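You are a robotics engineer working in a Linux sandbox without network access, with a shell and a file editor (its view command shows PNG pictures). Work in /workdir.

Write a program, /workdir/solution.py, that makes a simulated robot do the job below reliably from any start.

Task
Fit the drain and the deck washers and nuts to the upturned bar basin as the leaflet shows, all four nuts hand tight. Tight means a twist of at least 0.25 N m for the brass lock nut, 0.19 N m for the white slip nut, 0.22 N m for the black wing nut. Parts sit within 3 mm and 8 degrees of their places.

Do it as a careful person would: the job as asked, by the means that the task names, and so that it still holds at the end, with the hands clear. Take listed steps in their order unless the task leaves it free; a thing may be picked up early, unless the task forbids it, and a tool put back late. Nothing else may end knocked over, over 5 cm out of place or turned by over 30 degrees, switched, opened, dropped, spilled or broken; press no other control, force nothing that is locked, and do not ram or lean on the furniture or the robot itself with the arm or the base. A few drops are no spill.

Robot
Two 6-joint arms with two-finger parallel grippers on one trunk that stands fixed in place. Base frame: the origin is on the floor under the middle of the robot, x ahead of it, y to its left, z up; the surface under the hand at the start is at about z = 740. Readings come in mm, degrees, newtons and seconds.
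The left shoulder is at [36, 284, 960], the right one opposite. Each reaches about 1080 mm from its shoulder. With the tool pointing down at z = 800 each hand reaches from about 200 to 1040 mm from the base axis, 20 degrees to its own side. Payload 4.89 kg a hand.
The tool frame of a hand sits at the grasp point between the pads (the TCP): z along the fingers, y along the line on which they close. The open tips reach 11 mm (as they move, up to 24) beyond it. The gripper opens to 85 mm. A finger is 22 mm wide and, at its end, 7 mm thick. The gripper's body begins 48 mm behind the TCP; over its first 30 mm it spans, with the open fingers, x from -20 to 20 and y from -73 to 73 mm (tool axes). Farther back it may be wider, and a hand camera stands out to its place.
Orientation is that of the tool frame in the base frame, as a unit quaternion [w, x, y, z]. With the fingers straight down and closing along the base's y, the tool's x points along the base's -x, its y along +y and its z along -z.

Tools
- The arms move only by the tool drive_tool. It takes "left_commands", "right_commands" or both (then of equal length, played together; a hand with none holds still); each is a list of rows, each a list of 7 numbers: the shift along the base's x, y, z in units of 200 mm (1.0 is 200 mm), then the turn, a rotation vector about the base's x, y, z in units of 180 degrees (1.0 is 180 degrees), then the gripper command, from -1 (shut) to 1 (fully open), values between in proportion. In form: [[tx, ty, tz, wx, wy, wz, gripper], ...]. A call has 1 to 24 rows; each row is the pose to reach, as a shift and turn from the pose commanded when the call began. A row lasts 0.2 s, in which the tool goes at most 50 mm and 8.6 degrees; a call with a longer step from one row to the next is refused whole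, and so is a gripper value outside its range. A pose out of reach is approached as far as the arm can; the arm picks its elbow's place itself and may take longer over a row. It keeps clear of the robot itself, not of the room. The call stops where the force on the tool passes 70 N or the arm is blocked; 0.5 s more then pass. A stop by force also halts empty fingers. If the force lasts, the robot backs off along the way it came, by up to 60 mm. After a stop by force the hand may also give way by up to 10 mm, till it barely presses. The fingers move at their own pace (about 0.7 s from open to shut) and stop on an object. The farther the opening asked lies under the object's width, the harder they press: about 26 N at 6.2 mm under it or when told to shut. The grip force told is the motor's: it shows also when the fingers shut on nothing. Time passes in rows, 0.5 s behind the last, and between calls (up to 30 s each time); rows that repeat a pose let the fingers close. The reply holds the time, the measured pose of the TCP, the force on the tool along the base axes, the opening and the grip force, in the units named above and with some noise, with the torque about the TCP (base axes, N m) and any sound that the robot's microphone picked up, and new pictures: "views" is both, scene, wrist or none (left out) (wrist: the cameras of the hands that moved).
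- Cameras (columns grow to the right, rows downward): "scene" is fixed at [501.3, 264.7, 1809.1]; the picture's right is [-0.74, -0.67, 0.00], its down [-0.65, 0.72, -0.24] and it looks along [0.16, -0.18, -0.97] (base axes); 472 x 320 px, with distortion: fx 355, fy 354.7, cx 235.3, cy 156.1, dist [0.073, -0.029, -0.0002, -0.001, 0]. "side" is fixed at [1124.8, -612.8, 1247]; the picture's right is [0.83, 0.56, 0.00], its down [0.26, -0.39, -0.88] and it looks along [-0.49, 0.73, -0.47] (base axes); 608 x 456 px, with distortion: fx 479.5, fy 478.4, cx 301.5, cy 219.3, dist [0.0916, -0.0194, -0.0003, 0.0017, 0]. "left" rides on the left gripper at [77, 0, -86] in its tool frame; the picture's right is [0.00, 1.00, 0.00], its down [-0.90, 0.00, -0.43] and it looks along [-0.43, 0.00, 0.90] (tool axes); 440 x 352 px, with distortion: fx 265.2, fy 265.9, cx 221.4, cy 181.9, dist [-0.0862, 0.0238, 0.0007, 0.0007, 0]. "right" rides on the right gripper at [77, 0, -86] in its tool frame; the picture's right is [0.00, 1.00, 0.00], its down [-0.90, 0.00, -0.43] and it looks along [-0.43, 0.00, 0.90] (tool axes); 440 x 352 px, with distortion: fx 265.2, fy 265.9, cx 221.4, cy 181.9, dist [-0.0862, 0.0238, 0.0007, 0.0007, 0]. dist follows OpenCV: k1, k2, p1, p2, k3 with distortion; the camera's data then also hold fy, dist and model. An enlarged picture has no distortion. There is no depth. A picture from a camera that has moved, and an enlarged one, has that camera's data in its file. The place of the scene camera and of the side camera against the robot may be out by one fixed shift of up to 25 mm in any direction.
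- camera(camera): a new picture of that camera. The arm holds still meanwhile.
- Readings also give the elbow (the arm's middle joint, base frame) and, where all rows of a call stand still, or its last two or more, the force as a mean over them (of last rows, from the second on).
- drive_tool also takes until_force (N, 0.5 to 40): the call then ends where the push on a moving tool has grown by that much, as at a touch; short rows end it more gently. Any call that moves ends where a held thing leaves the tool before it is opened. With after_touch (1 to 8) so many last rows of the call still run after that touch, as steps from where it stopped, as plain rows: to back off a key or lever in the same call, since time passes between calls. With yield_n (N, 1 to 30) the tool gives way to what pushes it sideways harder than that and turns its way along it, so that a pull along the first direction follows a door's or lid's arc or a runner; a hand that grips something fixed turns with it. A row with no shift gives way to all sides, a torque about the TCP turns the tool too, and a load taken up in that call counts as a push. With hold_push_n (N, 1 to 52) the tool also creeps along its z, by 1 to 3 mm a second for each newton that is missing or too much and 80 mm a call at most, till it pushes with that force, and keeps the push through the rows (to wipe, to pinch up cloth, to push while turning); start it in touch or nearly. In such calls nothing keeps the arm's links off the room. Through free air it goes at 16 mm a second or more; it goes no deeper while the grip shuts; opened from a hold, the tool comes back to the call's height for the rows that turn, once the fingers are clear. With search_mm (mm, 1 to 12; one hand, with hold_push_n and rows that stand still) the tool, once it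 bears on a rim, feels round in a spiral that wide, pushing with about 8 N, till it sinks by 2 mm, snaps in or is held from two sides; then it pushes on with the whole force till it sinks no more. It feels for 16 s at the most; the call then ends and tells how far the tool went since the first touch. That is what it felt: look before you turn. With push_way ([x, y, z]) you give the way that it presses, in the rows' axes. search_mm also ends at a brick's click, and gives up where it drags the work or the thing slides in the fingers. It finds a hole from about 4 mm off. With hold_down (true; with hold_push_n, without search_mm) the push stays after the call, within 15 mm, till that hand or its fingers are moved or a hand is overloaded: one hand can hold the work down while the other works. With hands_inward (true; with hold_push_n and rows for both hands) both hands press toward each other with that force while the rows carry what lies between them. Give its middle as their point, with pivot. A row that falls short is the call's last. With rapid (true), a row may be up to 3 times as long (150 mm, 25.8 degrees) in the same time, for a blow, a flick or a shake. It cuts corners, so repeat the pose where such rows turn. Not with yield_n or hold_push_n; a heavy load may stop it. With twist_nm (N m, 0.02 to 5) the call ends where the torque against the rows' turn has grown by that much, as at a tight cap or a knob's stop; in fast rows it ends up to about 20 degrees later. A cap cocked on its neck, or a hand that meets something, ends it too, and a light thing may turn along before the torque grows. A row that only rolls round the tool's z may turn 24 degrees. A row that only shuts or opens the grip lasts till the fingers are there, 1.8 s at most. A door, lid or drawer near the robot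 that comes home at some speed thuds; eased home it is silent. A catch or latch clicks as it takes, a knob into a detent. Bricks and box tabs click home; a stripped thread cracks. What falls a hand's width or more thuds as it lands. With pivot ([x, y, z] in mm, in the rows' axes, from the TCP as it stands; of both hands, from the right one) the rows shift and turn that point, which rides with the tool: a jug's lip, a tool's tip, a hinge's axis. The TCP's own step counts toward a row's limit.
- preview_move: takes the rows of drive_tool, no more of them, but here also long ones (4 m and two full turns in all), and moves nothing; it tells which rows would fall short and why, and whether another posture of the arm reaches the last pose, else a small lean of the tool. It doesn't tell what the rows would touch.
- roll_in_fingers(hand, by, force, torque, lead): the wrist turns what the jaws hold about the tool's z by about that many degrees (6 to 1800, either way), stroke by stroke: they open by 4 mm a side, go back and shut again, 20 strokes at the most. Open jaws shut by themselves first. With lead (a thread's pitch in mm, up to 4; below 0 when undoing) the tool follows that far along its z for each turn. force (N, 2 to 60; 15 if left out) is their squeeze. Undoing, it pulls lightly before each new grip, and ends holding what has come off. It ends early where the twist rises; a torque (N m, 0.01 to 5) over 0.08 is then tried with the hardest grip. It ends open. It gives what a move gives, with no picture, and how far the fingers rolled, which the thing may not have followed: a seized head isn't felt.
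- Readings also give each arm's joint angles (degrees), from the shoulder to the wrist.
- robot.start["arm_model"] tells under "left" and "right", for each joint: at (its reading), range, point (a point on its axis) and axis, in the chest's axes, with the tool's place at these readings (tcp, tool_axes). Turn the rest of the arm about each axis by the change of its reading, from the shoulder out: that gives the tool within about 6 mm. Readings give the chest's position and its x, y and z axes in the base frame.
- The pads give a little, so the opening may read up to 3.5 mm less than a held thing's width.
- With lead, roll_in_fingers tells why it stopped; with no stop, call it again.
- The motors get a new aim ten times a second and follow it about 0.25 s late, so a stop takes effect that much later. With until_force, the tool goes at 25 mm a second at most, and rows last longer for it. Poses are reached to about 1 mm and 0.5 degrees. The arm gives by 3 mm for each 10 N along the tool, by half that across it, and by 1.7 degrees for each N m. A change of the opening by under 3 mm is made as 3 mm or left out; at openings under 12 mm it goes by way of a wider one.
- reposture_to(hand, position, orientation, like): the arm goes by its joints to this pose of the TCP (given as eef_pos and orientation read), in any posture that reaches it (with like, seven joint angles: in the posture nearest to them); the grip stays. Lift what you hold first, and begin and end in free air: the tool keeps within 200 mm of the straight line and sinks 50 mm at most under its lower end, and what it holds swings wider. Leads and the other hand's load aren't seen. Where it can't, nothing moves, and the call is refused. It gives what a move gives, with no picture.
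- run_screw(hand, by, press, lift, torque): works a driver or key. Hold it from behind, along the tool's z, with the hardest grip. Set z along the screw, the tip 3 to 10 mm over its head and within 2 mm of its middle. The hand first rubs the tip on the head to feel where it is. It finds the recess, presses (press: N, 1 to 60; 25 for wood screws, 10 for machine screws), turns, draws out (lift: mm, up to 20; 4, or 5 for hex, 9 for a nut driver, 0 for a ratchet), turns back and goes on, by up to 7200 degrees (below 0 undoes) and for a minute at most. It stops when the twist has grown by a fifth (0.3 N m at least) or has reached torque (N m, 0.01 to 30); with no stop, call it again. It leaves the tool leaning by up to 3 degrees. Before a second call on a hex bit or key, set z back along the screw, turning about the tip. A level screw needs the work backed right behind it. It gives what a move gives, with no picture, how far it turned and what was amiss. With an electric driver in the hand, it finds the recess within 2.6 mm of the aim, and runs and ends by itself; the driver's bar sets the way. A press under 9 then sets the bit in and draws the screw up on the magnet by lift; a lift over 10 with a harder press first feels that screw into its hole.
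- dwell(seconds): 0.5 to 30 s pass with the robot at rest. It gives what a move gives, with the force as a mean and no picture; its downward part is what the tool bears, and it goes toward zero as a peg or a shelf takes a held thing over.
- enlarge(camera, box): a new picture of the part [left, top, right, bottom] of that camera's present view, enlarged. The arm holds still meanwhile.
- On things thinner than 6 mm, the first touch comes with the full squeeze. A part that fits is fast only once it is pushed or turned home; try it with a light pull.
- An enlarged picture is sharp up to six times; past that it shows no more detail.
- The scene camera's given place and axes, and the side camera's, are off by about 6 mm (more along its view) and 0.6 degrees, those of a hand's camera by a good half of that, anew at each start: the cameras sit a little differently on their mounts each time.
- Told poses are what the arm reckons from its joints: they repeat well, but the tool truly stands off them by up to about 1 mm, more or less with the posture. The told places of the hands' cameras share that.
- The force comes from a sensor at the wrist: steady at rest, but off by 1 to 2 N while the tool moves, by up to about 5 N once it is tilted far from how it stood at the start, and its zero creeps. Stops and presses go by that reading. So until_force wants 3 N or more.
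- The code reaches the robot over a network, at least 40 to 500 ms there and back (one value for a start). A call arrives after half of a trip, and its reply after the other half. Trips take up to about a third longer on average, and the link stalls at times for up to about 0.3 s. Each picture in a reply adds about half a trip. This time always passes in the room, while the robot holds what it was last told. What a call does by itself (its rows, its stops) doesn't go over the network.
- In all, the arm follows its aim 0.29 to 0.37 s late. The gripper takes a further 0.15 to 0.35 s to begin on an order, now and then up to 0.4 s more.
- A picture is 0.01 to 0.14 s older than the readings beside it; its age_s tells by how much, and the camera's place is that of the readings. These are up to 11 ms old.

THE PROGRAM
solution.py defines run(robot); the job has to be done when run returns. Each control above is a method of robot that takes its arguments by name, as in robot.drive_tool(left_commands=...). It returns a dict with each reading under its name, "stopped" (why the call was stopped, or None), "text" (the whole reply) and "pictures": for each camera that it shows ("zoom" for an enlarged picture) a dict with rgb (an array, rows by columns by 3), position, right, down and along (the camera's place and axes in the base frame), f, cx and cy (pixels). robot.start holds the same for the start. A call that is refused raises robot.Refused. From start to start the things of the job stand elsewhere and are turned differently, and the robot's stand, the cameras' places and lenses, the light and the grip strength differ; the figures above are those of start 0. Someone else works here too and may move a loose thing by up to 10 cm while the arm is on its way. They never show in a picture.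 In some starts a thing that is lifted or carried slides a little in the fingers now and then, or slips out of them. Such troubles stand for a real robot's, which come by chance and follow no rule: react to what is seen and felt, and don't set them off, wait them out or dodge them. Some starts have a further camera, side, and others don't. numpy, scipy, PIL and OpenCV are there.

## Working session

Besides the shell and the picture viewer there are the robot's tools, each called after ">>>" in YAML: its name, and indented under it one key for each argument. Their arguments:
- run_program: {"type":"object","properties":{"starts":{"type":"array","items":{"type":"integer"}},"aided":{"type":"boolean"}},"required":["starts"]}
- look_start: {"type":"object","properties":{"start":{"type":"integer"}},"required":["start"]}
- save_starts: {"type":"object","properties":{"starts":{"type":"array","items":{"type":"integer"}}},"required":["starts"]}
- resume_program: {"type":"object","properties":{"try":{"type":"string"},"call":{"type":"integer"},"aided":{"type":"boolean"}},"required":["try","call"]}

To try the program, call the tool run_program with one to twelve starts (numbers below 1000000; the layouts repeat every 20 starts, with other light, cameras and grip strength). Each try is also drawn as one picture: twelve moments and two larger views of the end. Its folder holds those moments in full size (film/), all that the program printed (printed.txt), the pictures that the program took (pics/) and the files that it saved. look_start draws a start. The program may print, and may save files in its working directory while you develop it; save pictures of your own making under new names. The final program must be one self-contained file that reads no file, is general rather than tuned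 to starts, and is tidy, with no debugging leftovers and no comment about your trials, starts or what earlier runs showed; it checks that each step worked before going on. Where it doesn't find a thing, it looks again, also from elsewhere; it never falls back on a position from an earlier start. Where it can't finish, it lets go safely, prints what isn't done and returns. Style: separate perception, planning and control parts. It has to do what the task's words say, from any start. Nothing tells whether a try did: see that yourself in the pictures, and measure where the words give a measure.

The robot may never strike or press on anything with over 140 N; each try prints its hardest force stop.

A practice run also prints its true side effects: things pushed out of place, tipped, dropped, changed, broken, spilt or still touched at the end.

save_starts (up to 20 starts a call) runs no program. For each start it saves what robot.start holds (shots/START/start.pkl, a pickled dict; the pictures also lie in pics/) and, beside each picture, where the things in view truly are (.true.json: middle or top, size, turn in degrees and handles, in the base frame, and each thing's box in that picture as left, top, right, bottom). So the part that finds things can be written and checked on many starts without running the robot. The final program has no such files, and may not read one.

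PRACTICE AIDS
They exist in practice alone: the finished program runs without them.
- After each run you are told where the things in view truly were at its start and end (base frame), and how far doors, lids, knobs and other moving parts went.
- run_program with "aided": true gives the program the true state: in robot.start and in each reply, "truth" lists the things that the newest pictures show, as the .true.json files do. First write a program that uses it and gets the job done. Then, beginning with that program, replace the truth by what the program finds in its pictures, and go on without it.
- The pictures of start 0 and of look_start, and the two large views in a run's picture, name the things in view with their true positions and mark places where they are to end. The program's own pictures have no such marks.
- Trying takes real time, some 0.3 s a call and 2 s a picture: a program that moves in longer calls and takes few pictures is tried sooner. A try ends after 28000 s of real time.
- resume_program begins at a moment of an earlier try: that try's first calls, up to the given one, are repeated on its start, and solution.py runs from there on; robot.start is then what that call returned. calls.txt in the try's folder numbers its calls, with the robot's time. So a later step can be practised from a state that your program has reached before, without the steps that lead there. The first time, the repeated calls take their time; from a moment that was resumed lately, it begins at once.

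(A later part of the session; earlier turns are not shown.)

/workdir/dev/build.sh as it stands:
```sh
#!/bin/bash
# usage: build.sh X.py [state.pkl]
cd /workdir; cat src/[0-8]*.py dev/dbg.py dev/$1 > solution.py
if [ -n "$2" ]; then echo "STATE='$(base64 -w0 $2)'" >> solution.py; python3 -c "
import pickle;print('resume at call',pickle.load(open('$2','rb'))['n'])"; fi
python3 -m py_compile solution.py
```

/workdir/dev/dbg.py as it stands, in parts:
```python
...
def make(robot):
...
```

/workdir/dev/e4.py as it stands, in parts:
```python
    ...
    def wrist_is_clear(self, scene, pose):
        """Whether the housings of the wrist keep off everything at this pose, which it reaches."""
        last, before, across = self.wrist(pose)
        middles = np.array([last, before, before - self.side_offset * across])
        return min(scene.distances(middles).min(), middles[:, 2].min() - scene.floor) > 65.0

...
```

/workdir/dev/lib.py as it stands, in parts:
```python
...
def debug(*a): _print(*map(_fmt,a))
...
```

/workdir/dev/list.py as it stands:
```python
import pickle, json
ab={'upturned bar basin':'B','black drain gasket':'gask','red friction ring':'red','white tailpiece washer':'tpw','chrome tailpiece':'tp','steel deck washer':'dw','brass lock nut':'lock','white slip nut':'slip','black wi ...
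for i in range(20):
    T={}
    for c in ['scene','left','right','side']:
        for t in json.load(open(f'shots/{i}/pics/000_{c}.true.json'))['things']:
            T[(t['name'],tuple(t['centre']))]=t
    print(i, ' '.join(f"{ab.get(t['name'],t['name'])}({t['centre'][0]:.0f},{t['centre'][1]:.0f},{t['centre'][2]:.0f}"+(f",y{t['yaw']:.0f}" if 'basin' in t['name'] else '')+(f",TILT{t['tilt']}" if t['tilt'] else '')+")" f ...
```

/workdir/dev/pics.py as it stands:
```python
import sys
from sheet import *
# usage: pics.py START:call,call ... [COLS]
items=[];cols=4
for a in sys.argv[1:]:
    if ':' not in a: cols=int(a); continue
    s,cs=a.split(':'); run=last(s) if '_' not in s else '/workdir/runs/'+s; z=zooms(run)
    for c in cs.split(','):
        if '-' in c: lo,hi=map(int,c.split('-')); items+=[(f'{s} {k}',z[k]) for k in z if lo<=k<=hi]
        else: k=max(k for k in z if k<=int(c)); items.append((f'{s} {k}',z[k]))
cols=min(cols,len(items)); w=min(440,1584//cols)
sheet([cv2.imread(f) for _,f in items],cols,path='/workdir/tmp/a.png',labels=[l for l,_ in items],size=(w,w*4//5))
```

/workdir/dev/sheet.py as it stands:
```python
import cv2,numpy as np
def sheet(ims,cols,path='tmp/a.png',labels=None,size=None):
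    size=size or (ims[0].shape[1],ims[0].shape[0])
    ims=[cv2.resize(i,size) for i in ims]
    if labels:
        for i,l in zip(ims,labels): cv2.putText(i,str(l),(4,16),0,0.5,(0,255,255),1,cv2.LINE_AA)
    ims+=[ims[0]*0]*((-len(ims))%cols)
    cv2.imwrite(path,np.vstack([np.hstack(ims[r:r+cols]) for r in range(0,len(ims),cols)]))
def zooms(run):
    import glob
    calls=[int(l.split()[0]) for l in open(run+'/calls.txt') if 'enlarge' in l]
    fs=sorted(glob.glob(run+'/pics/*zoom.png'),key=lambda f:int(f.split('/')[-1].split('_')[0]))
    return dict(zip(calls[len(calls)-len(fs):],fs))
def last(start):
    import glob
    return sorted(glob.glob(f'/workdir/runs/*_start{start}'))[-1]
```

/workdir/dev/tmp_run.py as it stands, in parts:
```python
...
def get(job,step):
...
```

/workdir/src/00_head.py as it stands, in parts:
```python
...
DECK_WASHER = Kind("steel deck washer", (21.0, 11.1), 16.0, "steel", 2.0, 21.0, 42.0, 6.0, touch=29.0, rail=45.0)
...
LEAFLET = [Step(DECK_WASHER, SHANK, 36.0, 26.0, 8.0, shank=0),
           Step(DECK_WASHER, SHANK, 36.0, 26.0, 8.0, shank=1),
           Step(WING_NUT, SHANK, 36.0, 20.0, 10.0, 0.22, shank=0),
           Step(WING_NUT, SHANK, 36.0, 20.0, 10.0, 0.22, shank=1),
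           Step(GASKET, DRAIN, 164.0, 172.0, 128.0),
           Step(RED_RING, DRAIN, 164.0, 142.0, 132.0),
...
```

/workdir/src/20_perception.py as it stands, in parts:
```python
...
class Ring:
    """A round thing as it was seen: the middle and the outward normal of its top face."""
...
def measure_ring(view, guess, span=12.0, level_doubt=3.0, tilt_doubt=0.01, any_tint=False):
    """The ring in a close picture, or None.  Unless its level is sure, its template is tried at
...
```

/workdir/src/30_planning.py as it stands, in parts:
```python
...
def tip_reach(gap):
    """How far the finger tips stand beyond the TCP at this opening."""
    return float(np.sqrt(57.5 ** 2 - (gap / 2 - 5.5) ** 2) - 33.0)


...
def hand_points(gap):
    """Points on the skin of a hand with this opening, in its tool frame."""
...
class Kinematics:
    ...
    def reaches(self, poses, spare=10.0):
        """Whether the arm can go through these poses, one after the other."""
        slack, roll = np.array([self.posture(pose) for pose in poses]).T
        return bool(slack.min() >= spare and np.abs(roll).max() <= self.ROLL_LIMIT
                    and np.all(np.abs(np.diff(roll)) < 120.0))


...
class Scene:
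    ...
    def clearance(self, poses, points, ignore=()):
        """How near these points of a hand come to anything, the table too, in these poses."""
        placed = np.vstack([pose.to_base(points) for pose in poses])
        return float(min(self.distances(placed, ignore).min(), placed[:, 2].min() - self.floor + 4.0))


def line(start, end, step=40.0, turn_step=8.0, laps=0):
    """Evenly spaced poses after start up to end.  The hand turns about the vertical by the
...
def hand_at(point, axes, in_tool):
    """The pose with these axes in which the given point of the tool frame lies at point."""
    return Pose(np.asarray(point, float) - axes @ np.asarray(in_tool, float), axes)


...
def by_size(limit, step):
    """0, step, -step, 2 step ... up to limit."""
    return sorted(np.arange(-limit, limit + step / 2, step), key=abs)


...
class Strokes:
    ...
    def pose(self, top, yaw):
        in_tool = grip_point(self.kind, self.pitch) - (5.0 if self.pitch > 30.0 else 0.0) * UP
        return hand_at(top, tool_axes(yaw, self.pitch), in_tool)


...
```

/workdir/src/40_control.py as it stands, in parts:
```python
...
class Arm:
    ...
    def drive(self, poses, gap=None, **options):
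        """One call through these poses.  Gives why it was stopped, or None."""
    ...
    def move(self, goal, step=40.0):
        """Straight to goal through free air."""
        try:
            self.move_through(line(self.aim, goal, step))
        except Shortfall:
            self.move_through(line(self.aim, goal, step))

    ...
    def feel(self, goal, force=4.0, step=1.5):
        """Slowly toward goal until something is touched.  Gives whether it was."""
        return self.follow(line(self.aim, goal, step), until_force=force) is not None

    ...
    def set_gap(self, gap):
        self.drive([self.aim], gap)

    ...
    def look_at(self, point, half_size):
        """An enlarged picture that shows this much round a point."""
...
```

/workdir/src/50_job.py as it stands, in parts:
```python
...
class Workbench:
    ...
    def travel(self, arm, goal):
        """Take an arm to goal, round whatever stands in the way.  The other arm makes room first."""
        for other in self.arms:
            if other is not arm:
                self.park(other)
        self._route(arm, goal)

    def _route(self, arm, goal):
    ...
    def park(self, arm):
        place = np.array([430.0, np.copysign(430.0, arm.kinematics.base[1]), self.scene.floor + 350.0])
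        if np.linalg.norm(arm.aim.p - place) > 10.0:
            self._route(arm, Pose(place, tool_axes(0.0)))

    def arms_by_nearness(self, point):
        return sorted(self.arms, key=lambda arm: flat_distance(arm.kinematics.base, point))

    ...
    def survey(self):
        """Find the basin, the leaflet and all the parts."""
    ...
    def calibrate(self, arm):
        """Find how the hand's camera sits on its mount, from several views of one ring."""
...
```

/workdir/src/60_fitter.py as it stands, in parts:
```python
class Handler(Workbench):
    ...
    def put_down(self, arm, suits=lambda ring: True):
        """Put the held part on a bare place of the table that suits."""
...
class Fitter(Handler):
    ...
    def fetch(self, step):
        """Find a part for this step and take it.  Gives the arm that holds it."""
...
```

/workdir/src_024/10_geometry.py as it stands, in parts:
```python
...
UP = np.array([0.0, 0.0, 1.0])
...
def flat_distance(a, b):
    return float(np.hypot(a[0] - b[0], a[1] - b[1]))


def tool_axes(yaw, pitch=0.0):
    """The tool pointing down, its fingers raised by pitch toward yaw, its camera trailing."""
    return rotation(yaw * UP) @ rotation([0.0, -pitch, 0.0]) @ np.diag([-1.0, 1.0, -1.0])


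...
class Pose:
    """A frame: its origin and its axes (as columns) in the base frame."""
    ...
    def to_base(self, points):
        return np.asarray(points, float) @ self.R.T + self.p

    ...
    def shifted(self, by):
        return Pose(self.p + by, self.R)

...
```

```bash
cd /workdir && cat > dev/thin.py <<'E'
def tru(job,arm,kind,near):
    r=arm.robot; r.camera(camera=arm.side)
    c=[t for t in r.last.get('truth',[]) if t['name']==kind.name]
    t=min(c,key=lambda t:flat_distance(t['centre'],near)); return np.array(t['centre'],float),t['tilt']
def run(robot):
    job=make(robot); job.survey()
    for arm in job.arms: job.calibrate(arm)
    for i in (0,5):
        step=LEAFLET[i]; kind=step.kind
        arm=job.fetch(step); job.put_down(arm)
        ring=job.scene.loose[-1]; c=ring.centre
        for slack,rise,squeeze,wall in [(6,0.5,8,0),(6,1.0,8,0),(6,1.5,8,0),(6,1.0,2,0),(6,0.5,2,0),(6,0,2,0),(14,2.5,8,0),(6,2.0,8,0)]+([(7,0.5,8,1),(7,1.0,8,1),(7,0,8,1)] if i else []):
            width=8.2 if wall else kind.width
            off=np.array([0,24.9 if wall else 0,0])
            def at(h): return hand_at(c+h*UP,tool_axes(0),off+tip_reach(width+slack)*UP)
            arm.set_gap(width+slack); arm.move(at(50))
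            seen=measure_ring(arm.look_at(c,kind.radius+16.),Ring(kind,c),14.,0.3); c=np.r_[seen.centre[:2],742.]
            arm.move(at(6)); met=arm.feel(at(-6),3.,1.); z0=arm.pose.p[2]; f0=arm.force[2]
            if rise: arm.drive([arm.aim.shifted(rise*UP)]*2)
            z1=arm.pose.p[2]; f1=arm.force[2]
            st=arm.drive([arm.aim],width-squeeze); g1=arm.gap; z2=arm.pose.p[2]; f2=arm.force[2]
            arm.aim=arm.pose; arm.drive(line(arm.aim,arm.aim.shifted(35*UP),10.)); g2=arm.gap
            t,tilt=tru(job,arm,kind,c)
            debug('THIN',kind.name,slack,rise,squeeze,wall,'met',met,'tip',z0-tip_reach(width+slack),f0,'rose',z1-z0,f1,'closed',g1,z2-z0,f2,'lifted',g2,t,tilt,'UP' if t[2]>760 else '')
            if t[2]>760:
                arm.feel(arm.aim.shifted(-40*UP),3.5,2.); arm.set_gap(width+9)
                arm.aim=arm.pose; arm.drive(line(arm.aim,arm.aim.shifted(35*UP),10.))
            else: c=np.r_[t[:2],742.]
        job.park(arm)
E
dev/build.sh thin.py
```

```text
(no output)
```

>>> run_program:
  starts: [300]
  aided: true

```text
start 300: the program ran to its end; ended at 495 s after 274 calls; force stops 2, the hardest at 70 N; side effects: none; picture: runs/028_start300/film.png
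truly, at the start (base frame, mm): upturned bar basin middle [651.0, 76.0, 822.0], turned 91.0 degrees; black drain gasket middle [600.0, 360.0, 754.0], turned -90.0 degrees; red friction ring middle [679.0, 363.0, 753.0], turned -90.0 degrees; white tailpiece washer middle [701.0, 280.0, 746.0], turned 177.0 degrees; chrome tailpiece middle [871.0, 110.0, 790.0], turned 54.0 degrees; steel deck washer middle [608.0, -130.0, 753.0], turned -90.0 degrees; steel deck washer middle [670.0, -132.0, 753.0], turned -86.0 degrees; brass lock nut middle [938.0, 401.0, 746.0], turned 95.0 degrees; white slip nut middle [759.0, -194.0, 748.0], turned -61.0 degrees; black wing nut middle [615.0, 460.0, 758.0], turned 126.0 degrees; black wing nut middle [848.0, -280.0, 758.0], turned -3.0 degrees
truly, at the end (base frame, mm): upturned bar basin middle [651.0, 76.0, 822.0], turned 91.0 degrees; black drain gasket middle [600.0, 360.0, 754.0], turned -90.0 degrees; red friction ring middle [730.0, 461.0, 741.0], turned -92.0 degrees; white tailpiece washer middle [701.0, 280.0, 746.0], turned 177.0 degrees; chrome tailpiece middle [871.0, 110.0, 790.0], turned 54.0 degrees; steel deck washer middle [608.0, -130.0, 753.0], turned -90.0 degrees; steel deck washer middle [650.0, -217.0, 741.0], turned -85.0 degrees; brass lock nut middle [938.0, 401.0, 746.0], turned 95.0 degrees; white slip nut middle [759.0, -194.0, 748.0], turned -61.0 degrees; black wing nut middle [615.0, 460.0, 758.0], turned 126.0 degrees; black wing nut middle [848.0, -280.0, 758.0], turned -3.0 degrees
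```

```bash
cd /workdir && grep "THIN\|STOP\| put " runs/028_start300/log.txt | cut -c1-200
```

```text
[82 167s] put [ 650. -215.  741.] 0 3.8 p [ 650.8 -215.1  762.5] yaw 0.00 F [0.5 0.7 0.8] T (-0.08, 0.08, 0.01) gap 41.50 stopped in row 10 (left hand): the force on the tool changed by as much as was
[93 185s] THIN steel deck washer 6 0.50 8 0 met True tip 739.76 0.90 rose 0.10 0.00 closed 34.40 3.90 6.40 lifted 34.00 [ 650. -214.  741.] 0 
[102 199s] THIN steel deck washer 6 1.00 8 0 met True tip 739.96 1.20 rose 1.10 0.50 closed 34.00 3.70 5.00 lifted 34.00 [ 650. -214.  741.] 0 
[111 213s] THIN steel deck washer 6 1.50 8 0 met True tip 739.96 -0.90 rose 1.50 0.00 closed 34.40 3.50 4.30 lifted 34.40 [ 650. -215.  741.] 0 
[120 227s] THIN steel deck washer 6 1.00 2 0 met True tip 739.86 0.80 rose 1.10 0.10 closed 40.40 2.30 3.00 lifted 40.40 [ 650. -215.  741.] 0 
[129 241s] THIN steel deck washer 6 0.50 2 0 met True tip 739.96 1.50 rose 0.00 0.60 closed 40.40 2.70 5.40 lifted 40.00 [ 650. -215.  741.] 0 
[137 253s] THIN steel deck washer 6 0 2 0 met True tip 740.36 0.10 rose 0.00 0.10 closed 40.40 2.10 3.90 lifted 40.00 [ 650. -216.  741.] 0 
[146 268s] THIN steel deck washer 14 2.50 8 0 met True tip 740.08 0.40 rose 2.10 -0.30 closed 34.40 5.10 6.30 lifted 34.40 [ 650. -217.  741.] 0 
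[155 282s] THIN steel deck washer 6 2.00 8 0 met True tip 740.06 1.00 rose 2.10 0.20 closed 34.40 3.60 3.10 lifted 34.40 [ 650. -217.  741.] 0 
[174 338s] put [725. 460. 741.] 0 4.8 p [725.3 460.9 760. ] yaw -0.00 F [1.2 1.7 1.1] T (-0.22, 0.19, 0.01) gap 58.00 stopped in row 8 (left hand): the force on the tool changed by as much as was aske
[185 355s] THIN red friction ring 6 0.50 8 0 met True tip 740.17 0.90 rose 0.10 0.90 closed 50.40 4.60 9.30 lifted 49.60 [725. 461. 741.] 0 
[194 369s] THIN red friction ring 6 1.00 8 0 met True tip 740.07 0.80 rose 1.20 0.70 closed 49.90 4.80 8.50 lifted 49.60 [725. 462. 741.] 0 
[201 380s] STOP stopped in row 1 (left hand): the force on the tool passed its limit at 70 N (the readings are from after the stop); the commanded pose is now the mea 46.00 85.20
[203 382s] THIN red friction ring 6 1.50 8 0 met True tip 740.27 -0.40 rose 0.70 -0.90 closed 46.00 5.30 6.70 lifted 49.90 [726. 462. 741.] 0 
[212 396s] THIN red friction ring 6 1.00 2 0 met True tip 739.97 1.90 rose 1.30 0.40 closed 55.90 3.30 5.10 lifted 55.90 [726. 463. 741.] 0 
[221 410s] THIN red friction ring 6 0.50 2 0 met True tip 739.97 0.80 rose 0.00 0.50 closed 56.90 2.80 5.40 lifted 55.90 [726. 464. 741.] 0 
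[229 422s] THIN red friction ring 6 0 2 0 met True tip 740.17 1.70 rose 0.00 1.70 closed 56.40 2.80 5.80 lifted 55.90 [726. 463. 741.] 0 
[236 434s] STOP stopped in row 1 (left hand): the force on the tool passed its limit at 70 N (the readings are from after the stop); the commanded pose is now the mea 41.20 85.20
[238 436s] THIN red friction ring 14 2.50 8 0 met True tip 740.16 2.00 rose 1.90 -0.40 closed 41.20 8.60 5.90 lifted 49.90 [728. 461. 741.] 0 
[247 449s] THIN red friction ring 6 2.00 8 0 met True tip 740.27 0.70 rose 2.00 0.20 closed 49.90 4.60 5.20 lifted 49.90 [728. 461. 741.] 0 
[255 463s] STOP stopped in row 3 (left hand): the held thing left the tool; the commanded pose is now the measured one 0.00 85.20
[256 463s] THIN red friction ring 7 0.50 8 1 met True tip 739.84 0.70 rose 0.00 0.30 closed 0.00 1.50 4.30 lifted 0.00 [729. 461. 741.] 0 
[264 478s] STOP stopped in row 3 (left hand): the held thing left the tool; the commanded pose is now the measured one 0.00 85.20
[265 478s] THIN red friction ring 7 1.00 8 1 met True tip 740.04 0.80 rose 0.70 -0.40 closed 0.00 1.30 1.10 lifted 0.00 [729. 461. 741.] 0 
[272 490s] STOP stopped in row 3 (left hand): the held thing left the tool; the commanded pose is now the measured one 0.00 85.20
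[273 490s] THIN red friction ring 7 0 8 1 met True tip 739.84 0.50 rose 0.00 0.50 closed 0.00 1.60 4.10 lifted 0.00 [730. 461. 741.] 0 
```

```bash
cd /workdir && cat > dev/thin.py <<'E'
def tru(job,arm,kind,near):
    r=arm.robot; r.camera(camera=arm.side)
    c=[t for t in r.last.get('truth',[]) if t['name']==kind.name]
    t=min(c,key=lambda t:flat_distance(t['centre'],near)); return np.array(t['centre'],float),t['tilt']
def run(robot):
    job=make(robot); job.survey()
    for arm in job.arms: job.calibrate(arm)
    kind=DECK_WASHER; width=42.
    ring=min((r for r in job.scene.loose if r.kind is kind),key=lambda r:r.centre[0]); arm=job.arms[1]; c=ring.centre
    arm.set_gap(48); job.travel(arm,hand_at(c+60*UP,tool_axes(0),21*UP))
    for depth in (4,3,2.5,2,1.5):
        arm.set_gap(48); arm.move(hand_at(c+50*UP,tool_axes(0),21*UP))
        seen=measure_ring(arm.look_at(c,kind.radius+16.),Ring(kind,c),14.,0.3); c=np.r_[seen.centre[:2],754.]
        p=hand_at(c-depth*UP,tool_axes(0),tip_reach(42)*UP); arm.move(p.shifted(5*UP)); arm.move(p); z0=arm.pose.p[2]
        arm.drive([arm.aim],34); g1=arm.gap; z2=arm.pose.p[2]
        arm.aim=arm.pose; arm.drive(line(arm.aim,arm.aim.shifted(35*UP),10.)); g2=arm.gap
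        t,tilt=tru(job,arm,kind,c)
        debug('THIN rail',depth,'tip',z0-tip_reach(42),'closed',g1,z2-z0,'lifted',g2,t,tilt,'UP' if t[2]>770 else '')
        if t[2]>770:
            arm.feel(arm.aim.shifted(-40*UP),3.5,2.); arm.set_gap(width+9)
            arm.aim=arm.pose; arm.drive(line(arm.aim,arm.aim.shifted(35*UP),10.))
    job.park(arm)
    for i in (0,):
        step=LEAFLET[i]; kind=step.kind
        arm=job.fetch(step); job.put_down(arm)
        ring=job.scene.loose[-1]; c=ring.centre
        for slack,rise,squeeze,pitch in [(4,0.5,1,0),(4,0.5,0.5,0),(4,0.5,0.2,0),(4,-3,2,0),(4,-7,4,0),(4,0.5,2,20),(4,0.5,2,45),(4,0.5,6,45),(4,0.5,2,60),(4,0.5,6,60)]:
            sn=11*np.sign(pitch)
            def at(h,pitch=pitch): return hand_at(c+h*UP,tool_axes(0,pitch),np.array([11*np.sign(pitch),0,tip_reach(width+slack)]))
            arm.set_gap(width+slack); arm.move(at(50,0))
            seen=measure_ring(arm.look_at(c,kind.radius+16.),Ring(kind,c),14.,0.3); c=np.r_[seen.centre[:2],742.]
            arm.move(at(50)); arm.move(at(8)); met=arm.feel(at(-6),3.,1.); z0=arm.pose.p[2]; f0=arm.force[2]
            if rise: arm.drive([arm.aim.shifted(rise*UP)]*2)
            z1=arm.pose.p[2]; f1=arm.force[2]
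            st=arm.drive([arm.aim],width-squeeze); g1=arm.gap; z2=arm.pose.p[2]; f2=arm.force[2]
            arm.aim=arm.pose; arm.drive(line(arm.aim,arm.aim.shifted(35*UP),10.)); g2=arm.gap
            t,tilt=tru(job,arm,kind,c)
            debug('THIN',slack,rise,squeeze,pitch,'met',met,'tip',z0-at(0).p[2]+742,f0,'rose',z1-z0,f1,'closed',g1,z2-z0,f2,'lifted',g2,t,tilt,'UP' if t[2]>760 else '')
            if t[2]>760:
                arm.feel(arm.aim.shifted(-40*UP),3.5,2.); arm.set_gap(width+9)
                arm.aim=arm.pose; arm.drive(line(arm.aim,arm.aim.shifted(35*UP),10.))
            else: c=np.r_[t[:2],742.]
        arm.move(at(80,0)); job.park(arm)
    l,r=job.arms
    r.set_gap(42); job._route(r,Pose(np.array([600,-40,1100.]),tool_axes(0)))
    tip=r.pose.to_base([0,21,22])
    l.set_gap(85); job._route(l,hand_at(tip+[0,0,0],tool_axes(-20,30),[75,0,40.]).shifted(np.array([-40,60,0.])))
    l.look_at(tip,20); r.look_at(tip,20)
E
dev/build.sh thin.py; sed -i '/^    l,r=job.arms/,$d' dev/thin.py; dev/build.sh thin.py
```

```text
(no output)
```

>>> run_program:
  starts: [300]
  aided: true

```text
start 300: the program crashed; ended at 179 s after 101 calls; force stops 0; side effects: none; picture: runs/029_start300/film.png
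truly, at the start (base frame, mm): upturned bar basin middle [651.0, 76.0, 822.0], turned 91.0 degrees; black drain gasket middle [600.0, 360.0, 754.0], turned -90.0 degrees; red friction ring middle [679.0, 363.0, 753.0], turned -90.0 degrees; white tailpiece washer middle [701.0, 280.0, 746.0], turned 177.0 degrees; chrome tailpiece middle [871.0, 110.0, 790.0], turned 54.0 degrees; steel deck washer middle [608.0, -130.0, 753.0], turned -90.0 degrees; steel deck washer middle [670.0, -132.0, 753.0], turned -86.0 degrees; brass lock nut middle [938.0, 401.0, 746.0], turned 95.0 degrees; white slip nut middle [759.0, -194.0, 748.0], turned -61.0 degrees; black wing nut middle [615.0, 460.0, 758.0], turned 126.0 degrees; black wing nut middle [848.0, -280.0, 758.0], turned -3.0 degrees
truly, at the end (base frame, mm): upturned bar basin middle [651.0, 76.0, 822.0], turned 91.0 degrees; black drain gasket middle [600.0, 360.0, 754.0], turned -90.0 degrees; red friction ring middle [679.0, 363.0, 753.0], turned -90.0 degrees; white tailpiece washer middle [701.0, 280.0, 746.0], turned 177.0 degrees; chrome tailpiece middle [871.0, 110.0, 790.0], turned 54.0 degrees; steel deck washer middle [607.0, -105.0, 749.0], turned -98.0 degrees; steel deck washer middle [670.0, -132.0, 753.0], turned -86.0 degrees; brass lock nut middle [938.0, 401.0, 746.0], turned 95.0 degrees; white slip nut middle [759.0, -194.0, 748.0], turned -61.0 degrees; black wing nut middle [615.0, 460.0, 758.0], turned 126.0 degrees; black wing nut middle [848.0, -280.0, 758.0], turned -3.0 degrees
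Traceback (most recent call last):
  File "solution.py", line 2055, in run
    seen=measure_ring(arm.look_at(c,kind.radius+16.),Ring(kind,c),14.,0.3); c=np.r_[seen.centre[:2],754.]
                                                                                    ^^^^^^^^^^^
AttributeError: 'NoneType' object has no attribute 'centre'
```

```bash
cd /workdir && grep "THIN\|STOP\| put " runs/029_start300/log.txt | cut -c1-200
```

```text
[76 135s] THIN rail 4 tip 749.93 closed 42.00 0.10 lifted 42.00 [ 608. -130.  789.] 0 UP
[87 155s] THIN rail 3 tip 750.93 closed 42.00 -0.10 lifted 42.00 [ 608. -130.  788.] 0 UP
[98 174s] THIN rail 2.50 tip 751.53 closed 34.00 -0.10 lifted 34.00 [ 607. -105.  749.] 22 
```

```bash
cd /workdir && python3 - <<'E'
s=open('dev/thin.py').read()
i=s.index("    kind=DECK_WASHER; width=42."); j=s.index("    for i in (0,):")
s=s[:i]+"    width=42.\n"+s[j:]
s=s.replace("[(4,0.5,1,0),(4,0.5,0.5,0),(4,0.5,0.2,0),(4,-3,2,0),(4,-7,4,0),(4,0.5,2,20),(4,0.5,2,45),(4,0.5,6,45),(4,0.5,2,60),(4,0.5,6,60)]","[(5,0.5,2,20),(5,0.5,2,35),(5,0.5,2,45),(5,0.5,6,45),(5,0.5,2,55),(5,0.5,6,55),(5,0,2,62),(4,0.5,1,0),(4,0.5,0.5,0),(4,-3,2,0),(4,-7,4,0)]")
s=s.replace("arm.drive(line(arm.aim,arm.aim.shifted(35*UP),10.))\n            else","arm.drive(line(arm.aim,arm.aim.shifted(35*UP),10.))\n            else")
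s=s.replace("Ring(kind,c),14.,0.3); c=np.r_[seen.centre[:2],742.]","Ring(kind,c),20.,0.3); c=np.r_[(seen.centre if seen else c)[:2],742.]")
open('dev/thin.py','w').write(s)
E
dev/build.sh thin.py
```

```text
(no output)
```

>>> run_program:
  starts: [300]
  aided: true

```text
start 300: the program crashed; ended at 227 s after 112 calls; force stops 0; side effects: barsink is still touched; picture: runs/030_start300/film.png
truly, at the start (base frame, mm): upturned bar basin middle [651.0, 76.0, 822.0], turned 91.0 degrees; black drain gasket middle [600.0, 360.0, 754.0], turned -90.0 degrees; red friction ring middle [679.0, 363.0, 753.0], turned -90.0 degrees; white tailpiece washer middle [701.0, 280.0, 746.0], turned 177.0 degrees; chrome tailpiece middle [871.0, 110.0, 790.0], turned 54.0 degrees; steel deck washer middle [608.0, -130.0, 753.0], turned -90.0 degrees; steel deck washer middle [670.0, -132.0, 753.0], turned -86.0 degrees; brass lock nut middle [938.0, 401.0, 746.0], turned 95.0 degrees; white slip nut middle [759.0, -194.0, 748.0], turned -61.0 degrees; black wing nut middle [615.0, 460.0, 758.0], turned 126.0 degrees; black wing nut middle [848.0, -280.0, 758.0], turned -3.0 degrees
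truly, at the end (base frame, mm): upturned bar basin middle [651.0, 76.0, 822.0], turned 91.0 degrees; black drain gasket middle [600.0, 360.0, 754.0], turned -90.0 degrees; red friction ring middle [679.0, 363.0, 753.0], turned -90.0 degrees; white tailpiece washer middle [701.0, 280.0, 746.0], turned 177.0 degrees; chrome tailpiece middle [871.0, 110.0, 790.0], turned 54.0 degrees; steel deck washer middle [608.0, -130.0, 753.0], turned -90.0 degrees; steel deck washer middle [649.0, -214.0, 741.0], turned -81.0 degrees; brass lock nut middle [938.0, 401.0, 746.0], turned 95.0 degrees; white slip nut middle [759.0, -194.0, 748.0], turned -61.0 degrees; black wing nut middle [615.0, 460.0, 758.0], turned 126.0 degrees; black wing nut middle [848.0, -280.0, 758.0], turned -3.0 degrees
Traceback (most recent call last):
  File "solution.py", line 2060, in run
    arm.move(at(50)); arm.move(at(8)); met=arm.feel(at(-6),3.,1.); z0=arm.pose.p[2]; f0=arm.force[2]
                      ~~~~~~~~^^^^^^^
  File "solution.py", line 1210, in move
    self.move_through(line(self.aim, goal, step))
    ~~~~~~~~~~~~~~~~~^^^^^^^^^^^^^^^^^^^^^^^^^^^^
  File "solution.py", line 1217, in move_through
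    raise Trouble(f"the {self.side} arm was stopped: {stopped}")
<run_path>.Trouble: the left arm was stopped: stopped in row 2 (left hand): the arm was blocked; the commanded pose is now the measured one
```

```bash
cd /workdir && grep "THIN\|STOP\| put " runs/030_start300/log.txt | cut -c1-200
```

```text
[81 171s] put [ 650. -215.  741.] 0 3.9 p [ 650.1 -214.7  762.6] yaw -0.11 F [0.5 0.5 0.5] T (-0.06, 0.07, 0.01) gap 41.50 stopped in row 10 (left hand): the force on the tool changed by as much as wa
[93 190s] THIN 5 0.50 2 20 met True tip 739.83 1.80 rose 0.10 1.00 closed 41.20 1.00 1.90 lifted 41.20 [ 649. -214.  775.] 0 UP
[106 216s] THIN 5 0.50 2 35 met False tip 741.89 0.10 rose 0.00 -0.30 closed 40.40 -0.10 0.50 lifted 40.00 [ 649. -214.  741.] 0 
[112 227s] STOP stopped in row 2 (left hand): the arm was blocked; the commanded pose is now the measured one 47.20 85.20
```

```bash
cd /workdir && cat > dev/thin.py <<'E'
def tru(job,arm,kind,near):
    r=arm.robot; r.camera(camera=arm.side)
    c=[t for t in r.last.get('truth',[]) if t['name']==kind.name]
    t=min(c,key=lambda t:flat_distance(t['centre'],near)); return np.array(t['centre'],float),t['tilt']
def run(robot):
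    job=make(robot); job.survey()
    for arm in job.arms: job.calibrate(arm)
    for i in (0,5):
        step=LEAFLET[i]; kind=step.kind; width=kind.width
        arm=job.fetch(step); job.put_down(arm,lambda r: abs(r.centre[1])>380 and r.centre[0]>700)
        ring=job.scene.loose[-1]; c=ring.centre; arm=job.arms_by_nearness(c)[0]
        job.travel(arm,hand_at(c+60*UP,tool_axes(0),21*UP))
        for slack,rise,squeeze,pitch in [(6,0.5,2,12),(6,0.5,8,12),(6,0.5,2,22),(6,0.5,8,22),(6,0,8,22),(6,1.2,8,22),(6,0.5,2,30),(6,0.5,8,30),(6,0,8,30),(6,0.5,8,45),(6,0,8,45),(6,0.5,8,-22)]:
            def at(h,pitch=pitch,yaw=0): return hand_at(c+h*UP,tool_axes(yaw,pitch),np.array([11*np.sign(pitch),0,tip_reach(width+slack)]))
            yaw=next((y for y in by_size(60,15) if arm.kinematics.reaches([at(0,yaw=y)]) and arm.kinematics.wrist_is_clear(job.scene,at(0,yaw=y)) and job.scene.clearance([at(10,yaw=y)],hand_points(width+slack),[ring])>5),None)
            if yaw is None: debug('THIN no room',pitch); continue
            arm.set_gap(width+slack); arm.move(at(50,0))
            seen=measure_ring(arm.look_at(c,kind.radius+16.),Ring(kind,c),20.,0.3); c=np.r_[(seen.centre if seen else c)[:2],742.]
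            arm.move(at(50,yaw=yaw)); arm.move(at(8,yaw=yaw)); met=arm.feel(at(-6,yaw=yaw),3.,1.); z0=arm.pose.p[2]; f0=arm.force[2]
            if rise: arm.drive([arm.aim.shifted(rise*UP)]*2)
            z1=arm.pose.p[2]; f1=arm.force[2]
            st=arm.drive([arm.aim],width-squeeze); g1=arm.gap; z2=arm.pose.p[2]; f2=arm.force[2]
            arm.aim=arm.pose; arm.drive(line(arm.aim,arm.aim.shifted(35*UP),10.)); g2=arm.gap
            t,tilt=tru(job,arm,kind,c)
            debug('THIN',slack,rise,squeeze,pitch,'met',met,'tip',z0-at(0).p[2]+742,'rose',z1-z0,'closed',g1,z2-z0,f2,'lifted',g2,t,tilt,'UP' if t[2]>760 else '')
            if t[2]>760:
                arm.feel(arm.aim.shifted(-40*UP),3.5,2.); arm.set_gap(width+9)
                arm.aim=arm.pose; arm.drive(line(arm.aim,arm.aim.shifted(35*UP),10.))
            else: c=np.r_[t[:2],742.]
        arm.move(at(80,0)); job.park(arm)
E
dev/build.sh thin.py
```

```text
(no output)
```

>>> run_program:
  starts: [300]
  aided: true

```text
start 300: the program ran to its end; ended at 853 s after 421 calls; force stops 0; side effects: none; picture: runs/031_start300/film.png
truly, at the start (base frame, mm): upturned bar basin middle [651.0, 76.0, 822.0], turned 91.0 degrees; black drain gasket middle [600.0, 360.0, 754.0], turned -90.0 degrees; red friction ring middle [679.0, 363.0, 753.0], turned -90.0 degrees; white tailpiece washer middle [701.0, 280.0, 746.0], turned 177.0 degrees; chrome tailpiece middle [871.0, 110.0, 790.0], turned 54.0 degrees; steel deck washer middle [608.0, -130.0, 753.0], turned -90.0 degrees; steel deck washer middle [670.0, -132.0, 753.0], turned -86.0 degrees; brass lock nut middle [938.0, 401.0, 746.0], turned 95.0 degrees; white slip nut middle [759.0, -194.0, 748.0], turned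 -61.0 degrees; black wing nut middle [615.0, 460.0, 758.0], turned 126.0 degrees; black wing nut middle [848.0, -280.0, 758.0], turned -3.0 degrees
truly, at the end (base frame, mm): upturned bar basin middle [651.0, 76.0, 822.0], turned 91.0 degrees; black drain gasket middle [600.0, 360.0, 754.0], turned -90.0 degrees; red friction ring middle [709.0, 561.0, 741.0], turned -101.0 degrees; white tailpiece washer middle [701.0, 280.0, 746.0], turned 177.0 degrees; chrome tailpiece middle [871.0, 110.0, 790.0], turned 54.0 degrees; steel deck washer middle [608.0, -130.0, 753.0], turned -90.0 degrees; steel deck washer middle [712.0, 444.0, 741.0], turned -80.0 degrees; brass lock nut middle [938.0, 401.0, 746.0], turned 95.0 degrees; white slip nut middle [759.0, -194.0, 748.0], turned -61.0 degrees; black wing nut middle [615.0, 460.0, 758.0], turned 126.0 degrees; black wing nut middle [848.0, -280.0, 758.0], turned -3.0 degrees
```

```bash
cd /workdir && grep "THIN\|STOP\| put " runs/031_start300/log.txt | cut -c1-200
```

```text
[113 240s] put [710. 460. 741.] 0 3.6 p [711.  460.2 762.4] yaw 0.11 F [0.  0.5 0.4] T (-0.08, 0.03, 0.02) gap 41.50 stopped in row 10 (left hand): the force on the tool changed by as much as was aske
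[125 264s] STOP stopped in row 1 (left hand): the held thing left the tool; the commanded pose is now the measured one 40.00 85.20
[127 266s] THIN 6 0.50 2 12 met True tip 739.84 rose 0.10 closed 40.00 2.90 3.20 lifted 40.00 [711. 455. 741.] 0 
[137 283s] THIN 6 0.50 8 12 met True tip 739.94 rose 0.00 closed 34.80 3.40 5.60 lifted 34.00 [711. 454. 741.] 0 
[145 298s] STOP stopped in row 1 (left hand): the held thing left the tool; the commanded pose is now the measured one 40.00 85.20
[147 300s] THIN 6 0.50 2 22 met True tip 740.10 rose 0.10 closed 40.00 3.10 1.00 lifted 40.00 [711. 452. 741.] 0 
[155 315s] STOP stopped in row 1 (left hand): the held thing left the tool; the commanded pose is now the measured one 33.60 85.20
[157 316s] THIN 6 0.50 8 22 met True tip 739.80 rose 0.10 closed 33.60 3.90 0.40 lifted 33.60 [711. 450. 741.] 0 
[166 331s] THIN 6 0 8 22 met True tip 740.00 rose 0.00 closed 33.60 3.40 7.20 lifted 33.60 [711. 448. 741.] 0 
[176 348s] THIN 6 1.20 8 22 met True tip 740.00 rose 0.90 closed 34.00 3.30 5.60 lifted 33.60 [712. 446. 741.] 0 
[186 364s] THIN 6 0.50 2 30 met True tip 740.03 rose 0.00 closed 40.80 1.00 3.30 lifted 40.80 [712. 445. 775.] 0 UP
[199 391s] THIN 6 0.50 8 30 met True tip 739.93 rose 0.00 closed 40.80 1.10 3.80 lifted 40.80 [712. 445. 775.] 0 UP
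[211 417s] THIN 6 0 8 30 met True tip 740.03 rose 0.00 closed 40.80 1.00 4.20 lifted 40.80 [712. 445. 775.] 0 UP
[224 444s] THIN 6 0.50 8 45 met True tip 739.96 rose 0.00 closed 40.80 1.00 0.70 lifted 40.80 [712. 445. 776.] 0 UP
[236 470s] THIN 6 0 8 45 met True tip 740.16 rose 0.00 closed 40.80 0.60 2.70 lifted 40.80 [712. 445. 775.] 0 UP
[249 496s] THIN 6 0.50 8 -22 met True tip 740.00 rose 0.00 closed 40.80 1.00 2.20 lifted 40.80 [712. 444. 775.] 0 UP
[274 565s] put [710. 550. 741.] 0 3.9 p [710.8 549.8 759.8] yaw 0.11 F [1.6 0.4 0.8] T (-0.06, 0.20, 0.00) gap 58.00 stopped in row 9 (left hand): the force on the tool changed by as much as was asked
[288 590s] THIN 6 0.50 2 12 met True tip 739.98 rose 0.00 closed 57.60 1.50 3.00 lifted 57.60 [710. 550. 775.] 0 UP
[301 614s] THIN 6 0.50 8 12 met True tip 740.18 rose 0.00 closed 58.00 1.50 2.70 lifted 58.00 [709. 549. 775.] 0 UP
[312 638s] STOP stopped in row 1 (left hand): the held thing left the tool; the commanded pose is now the measured one 58.00 85.20
[313 640s] STOP stopped in row 3 (left hand): the held thing left the tool; the commanded pose is now the measured one 49.60 85.20
[314 640s] THIN 6 0.50 2 22 met True tip 739.86 rose 0.10 closed 58.00 1.60 3.80 lifted 49.60 [709. 554. 741.] 0 
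[324 656s] THIN 6 0.50 8 22 met True tip 739.76 rose 0.00 closed 49.90 4.40 8.70 lifted 49.60 [710. 552. 741.] 0 
[332 671s] STOP stopped in row 3 (left hand): the held thing left the tool; the commanded pose is now the measured one 49.60 85.20
[333 671s] THIN 6 0 8 22 met True tip 740.06 rose 0.00 closed 57.10 1.70 5.30 lifted 49.60 [711. 555. 741.] 0 
[343 689s] THIN 6 1.20 8 22 met True tip 739.96 rose 1.00 closed 50.90 3.50 4.80 lifted 50.40 [709. 561. 741.] 0 
[353 706s] THIN 6 0.50 2 30 met True tip 739.99 rose 0.00 closed 56.90 1.50 3.30 lifted 56.90 [709. 561. 774.] 0 UP
[366 733s] THIN 6 0.50 8 30 met True tip 739.99 rose 0.00 closed 56.90 1.80 3.30 lifted 56.90 [709. 561. 775.] 0 UP
[378 758s] THIN 6 0 8 30 met True tip 739.89 rose 0.00 closed 56.90 1.70 4.80 lifted 56.90 [708. 561. 775.] 0 UP
[391 784s] THIN 6 0.50 8 45 met True tip 739.77 rose 0.00 closed 56.90 1.80 2.90 lifted 56.90 [709. 561. 775.] 0 UP
[403 811s] THIN 6 0 8 45 met True tip 739.97 rose 0.00 closed 56.90 1.60 3.60 lifted 56.90 [710. 561. 774.] 0 UP
[416 837s] THIN 6 0.50 8 -22 met True tip 740.06 rose 0.00 closed 56.90 1.70 2.30 lifted 56.90 [709. 561. 775.] 0 UP
```

```bash
cd /workdir && python3 dev/list.py | grep TILT | cut -c1-330; cd dev; python3 pics.py 027_start312:439,443,449,97,131 027_start314:478,484,490 027_start309:296,309 027_start310:362,436 4
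```

```text
3 B(718,96,822,y98) gask(600,360,754) red(690,360,753) tpw(707,479,754,TILT29) tp(645,-323,790) dw(608,-130,753) dw(676,-130,753) lock(738,498,746) slip(723,-210,748) wing(856,351,758) wing(897,-234,758)
7 B(695,160,822,y-90) gask(600,410,754) red(690,410,753) tpw(547,405,753,TILT25) tp(813,-256,790) dw(608,-80,753) dw(671,-79,753) lock(720,534,746) slip(911,-108,748) wing(751,357,758) wing(790,-78,758)
12 B(705,137,822,y-90) gask(600,410,754) red(752,413,753) tpw(554,398,752,TILT24) tp(624,-250,790) dw(609,-84,753) dw(676,-80,753) lock(692,496,746) slip(883,-261,748) wing(501,490,758) wing(842,-85,758)
19 B(742,102,822,y-83) gask(650,360,754) red(740,360,753) tpw(746,345,760,TILT1) tp(805,-154,790) dw(655,-126,753) dw(726,-130,753) lock(714,468,746) slip(882,-244,748) wing(866,461,758) wing(560,-223,758)
```

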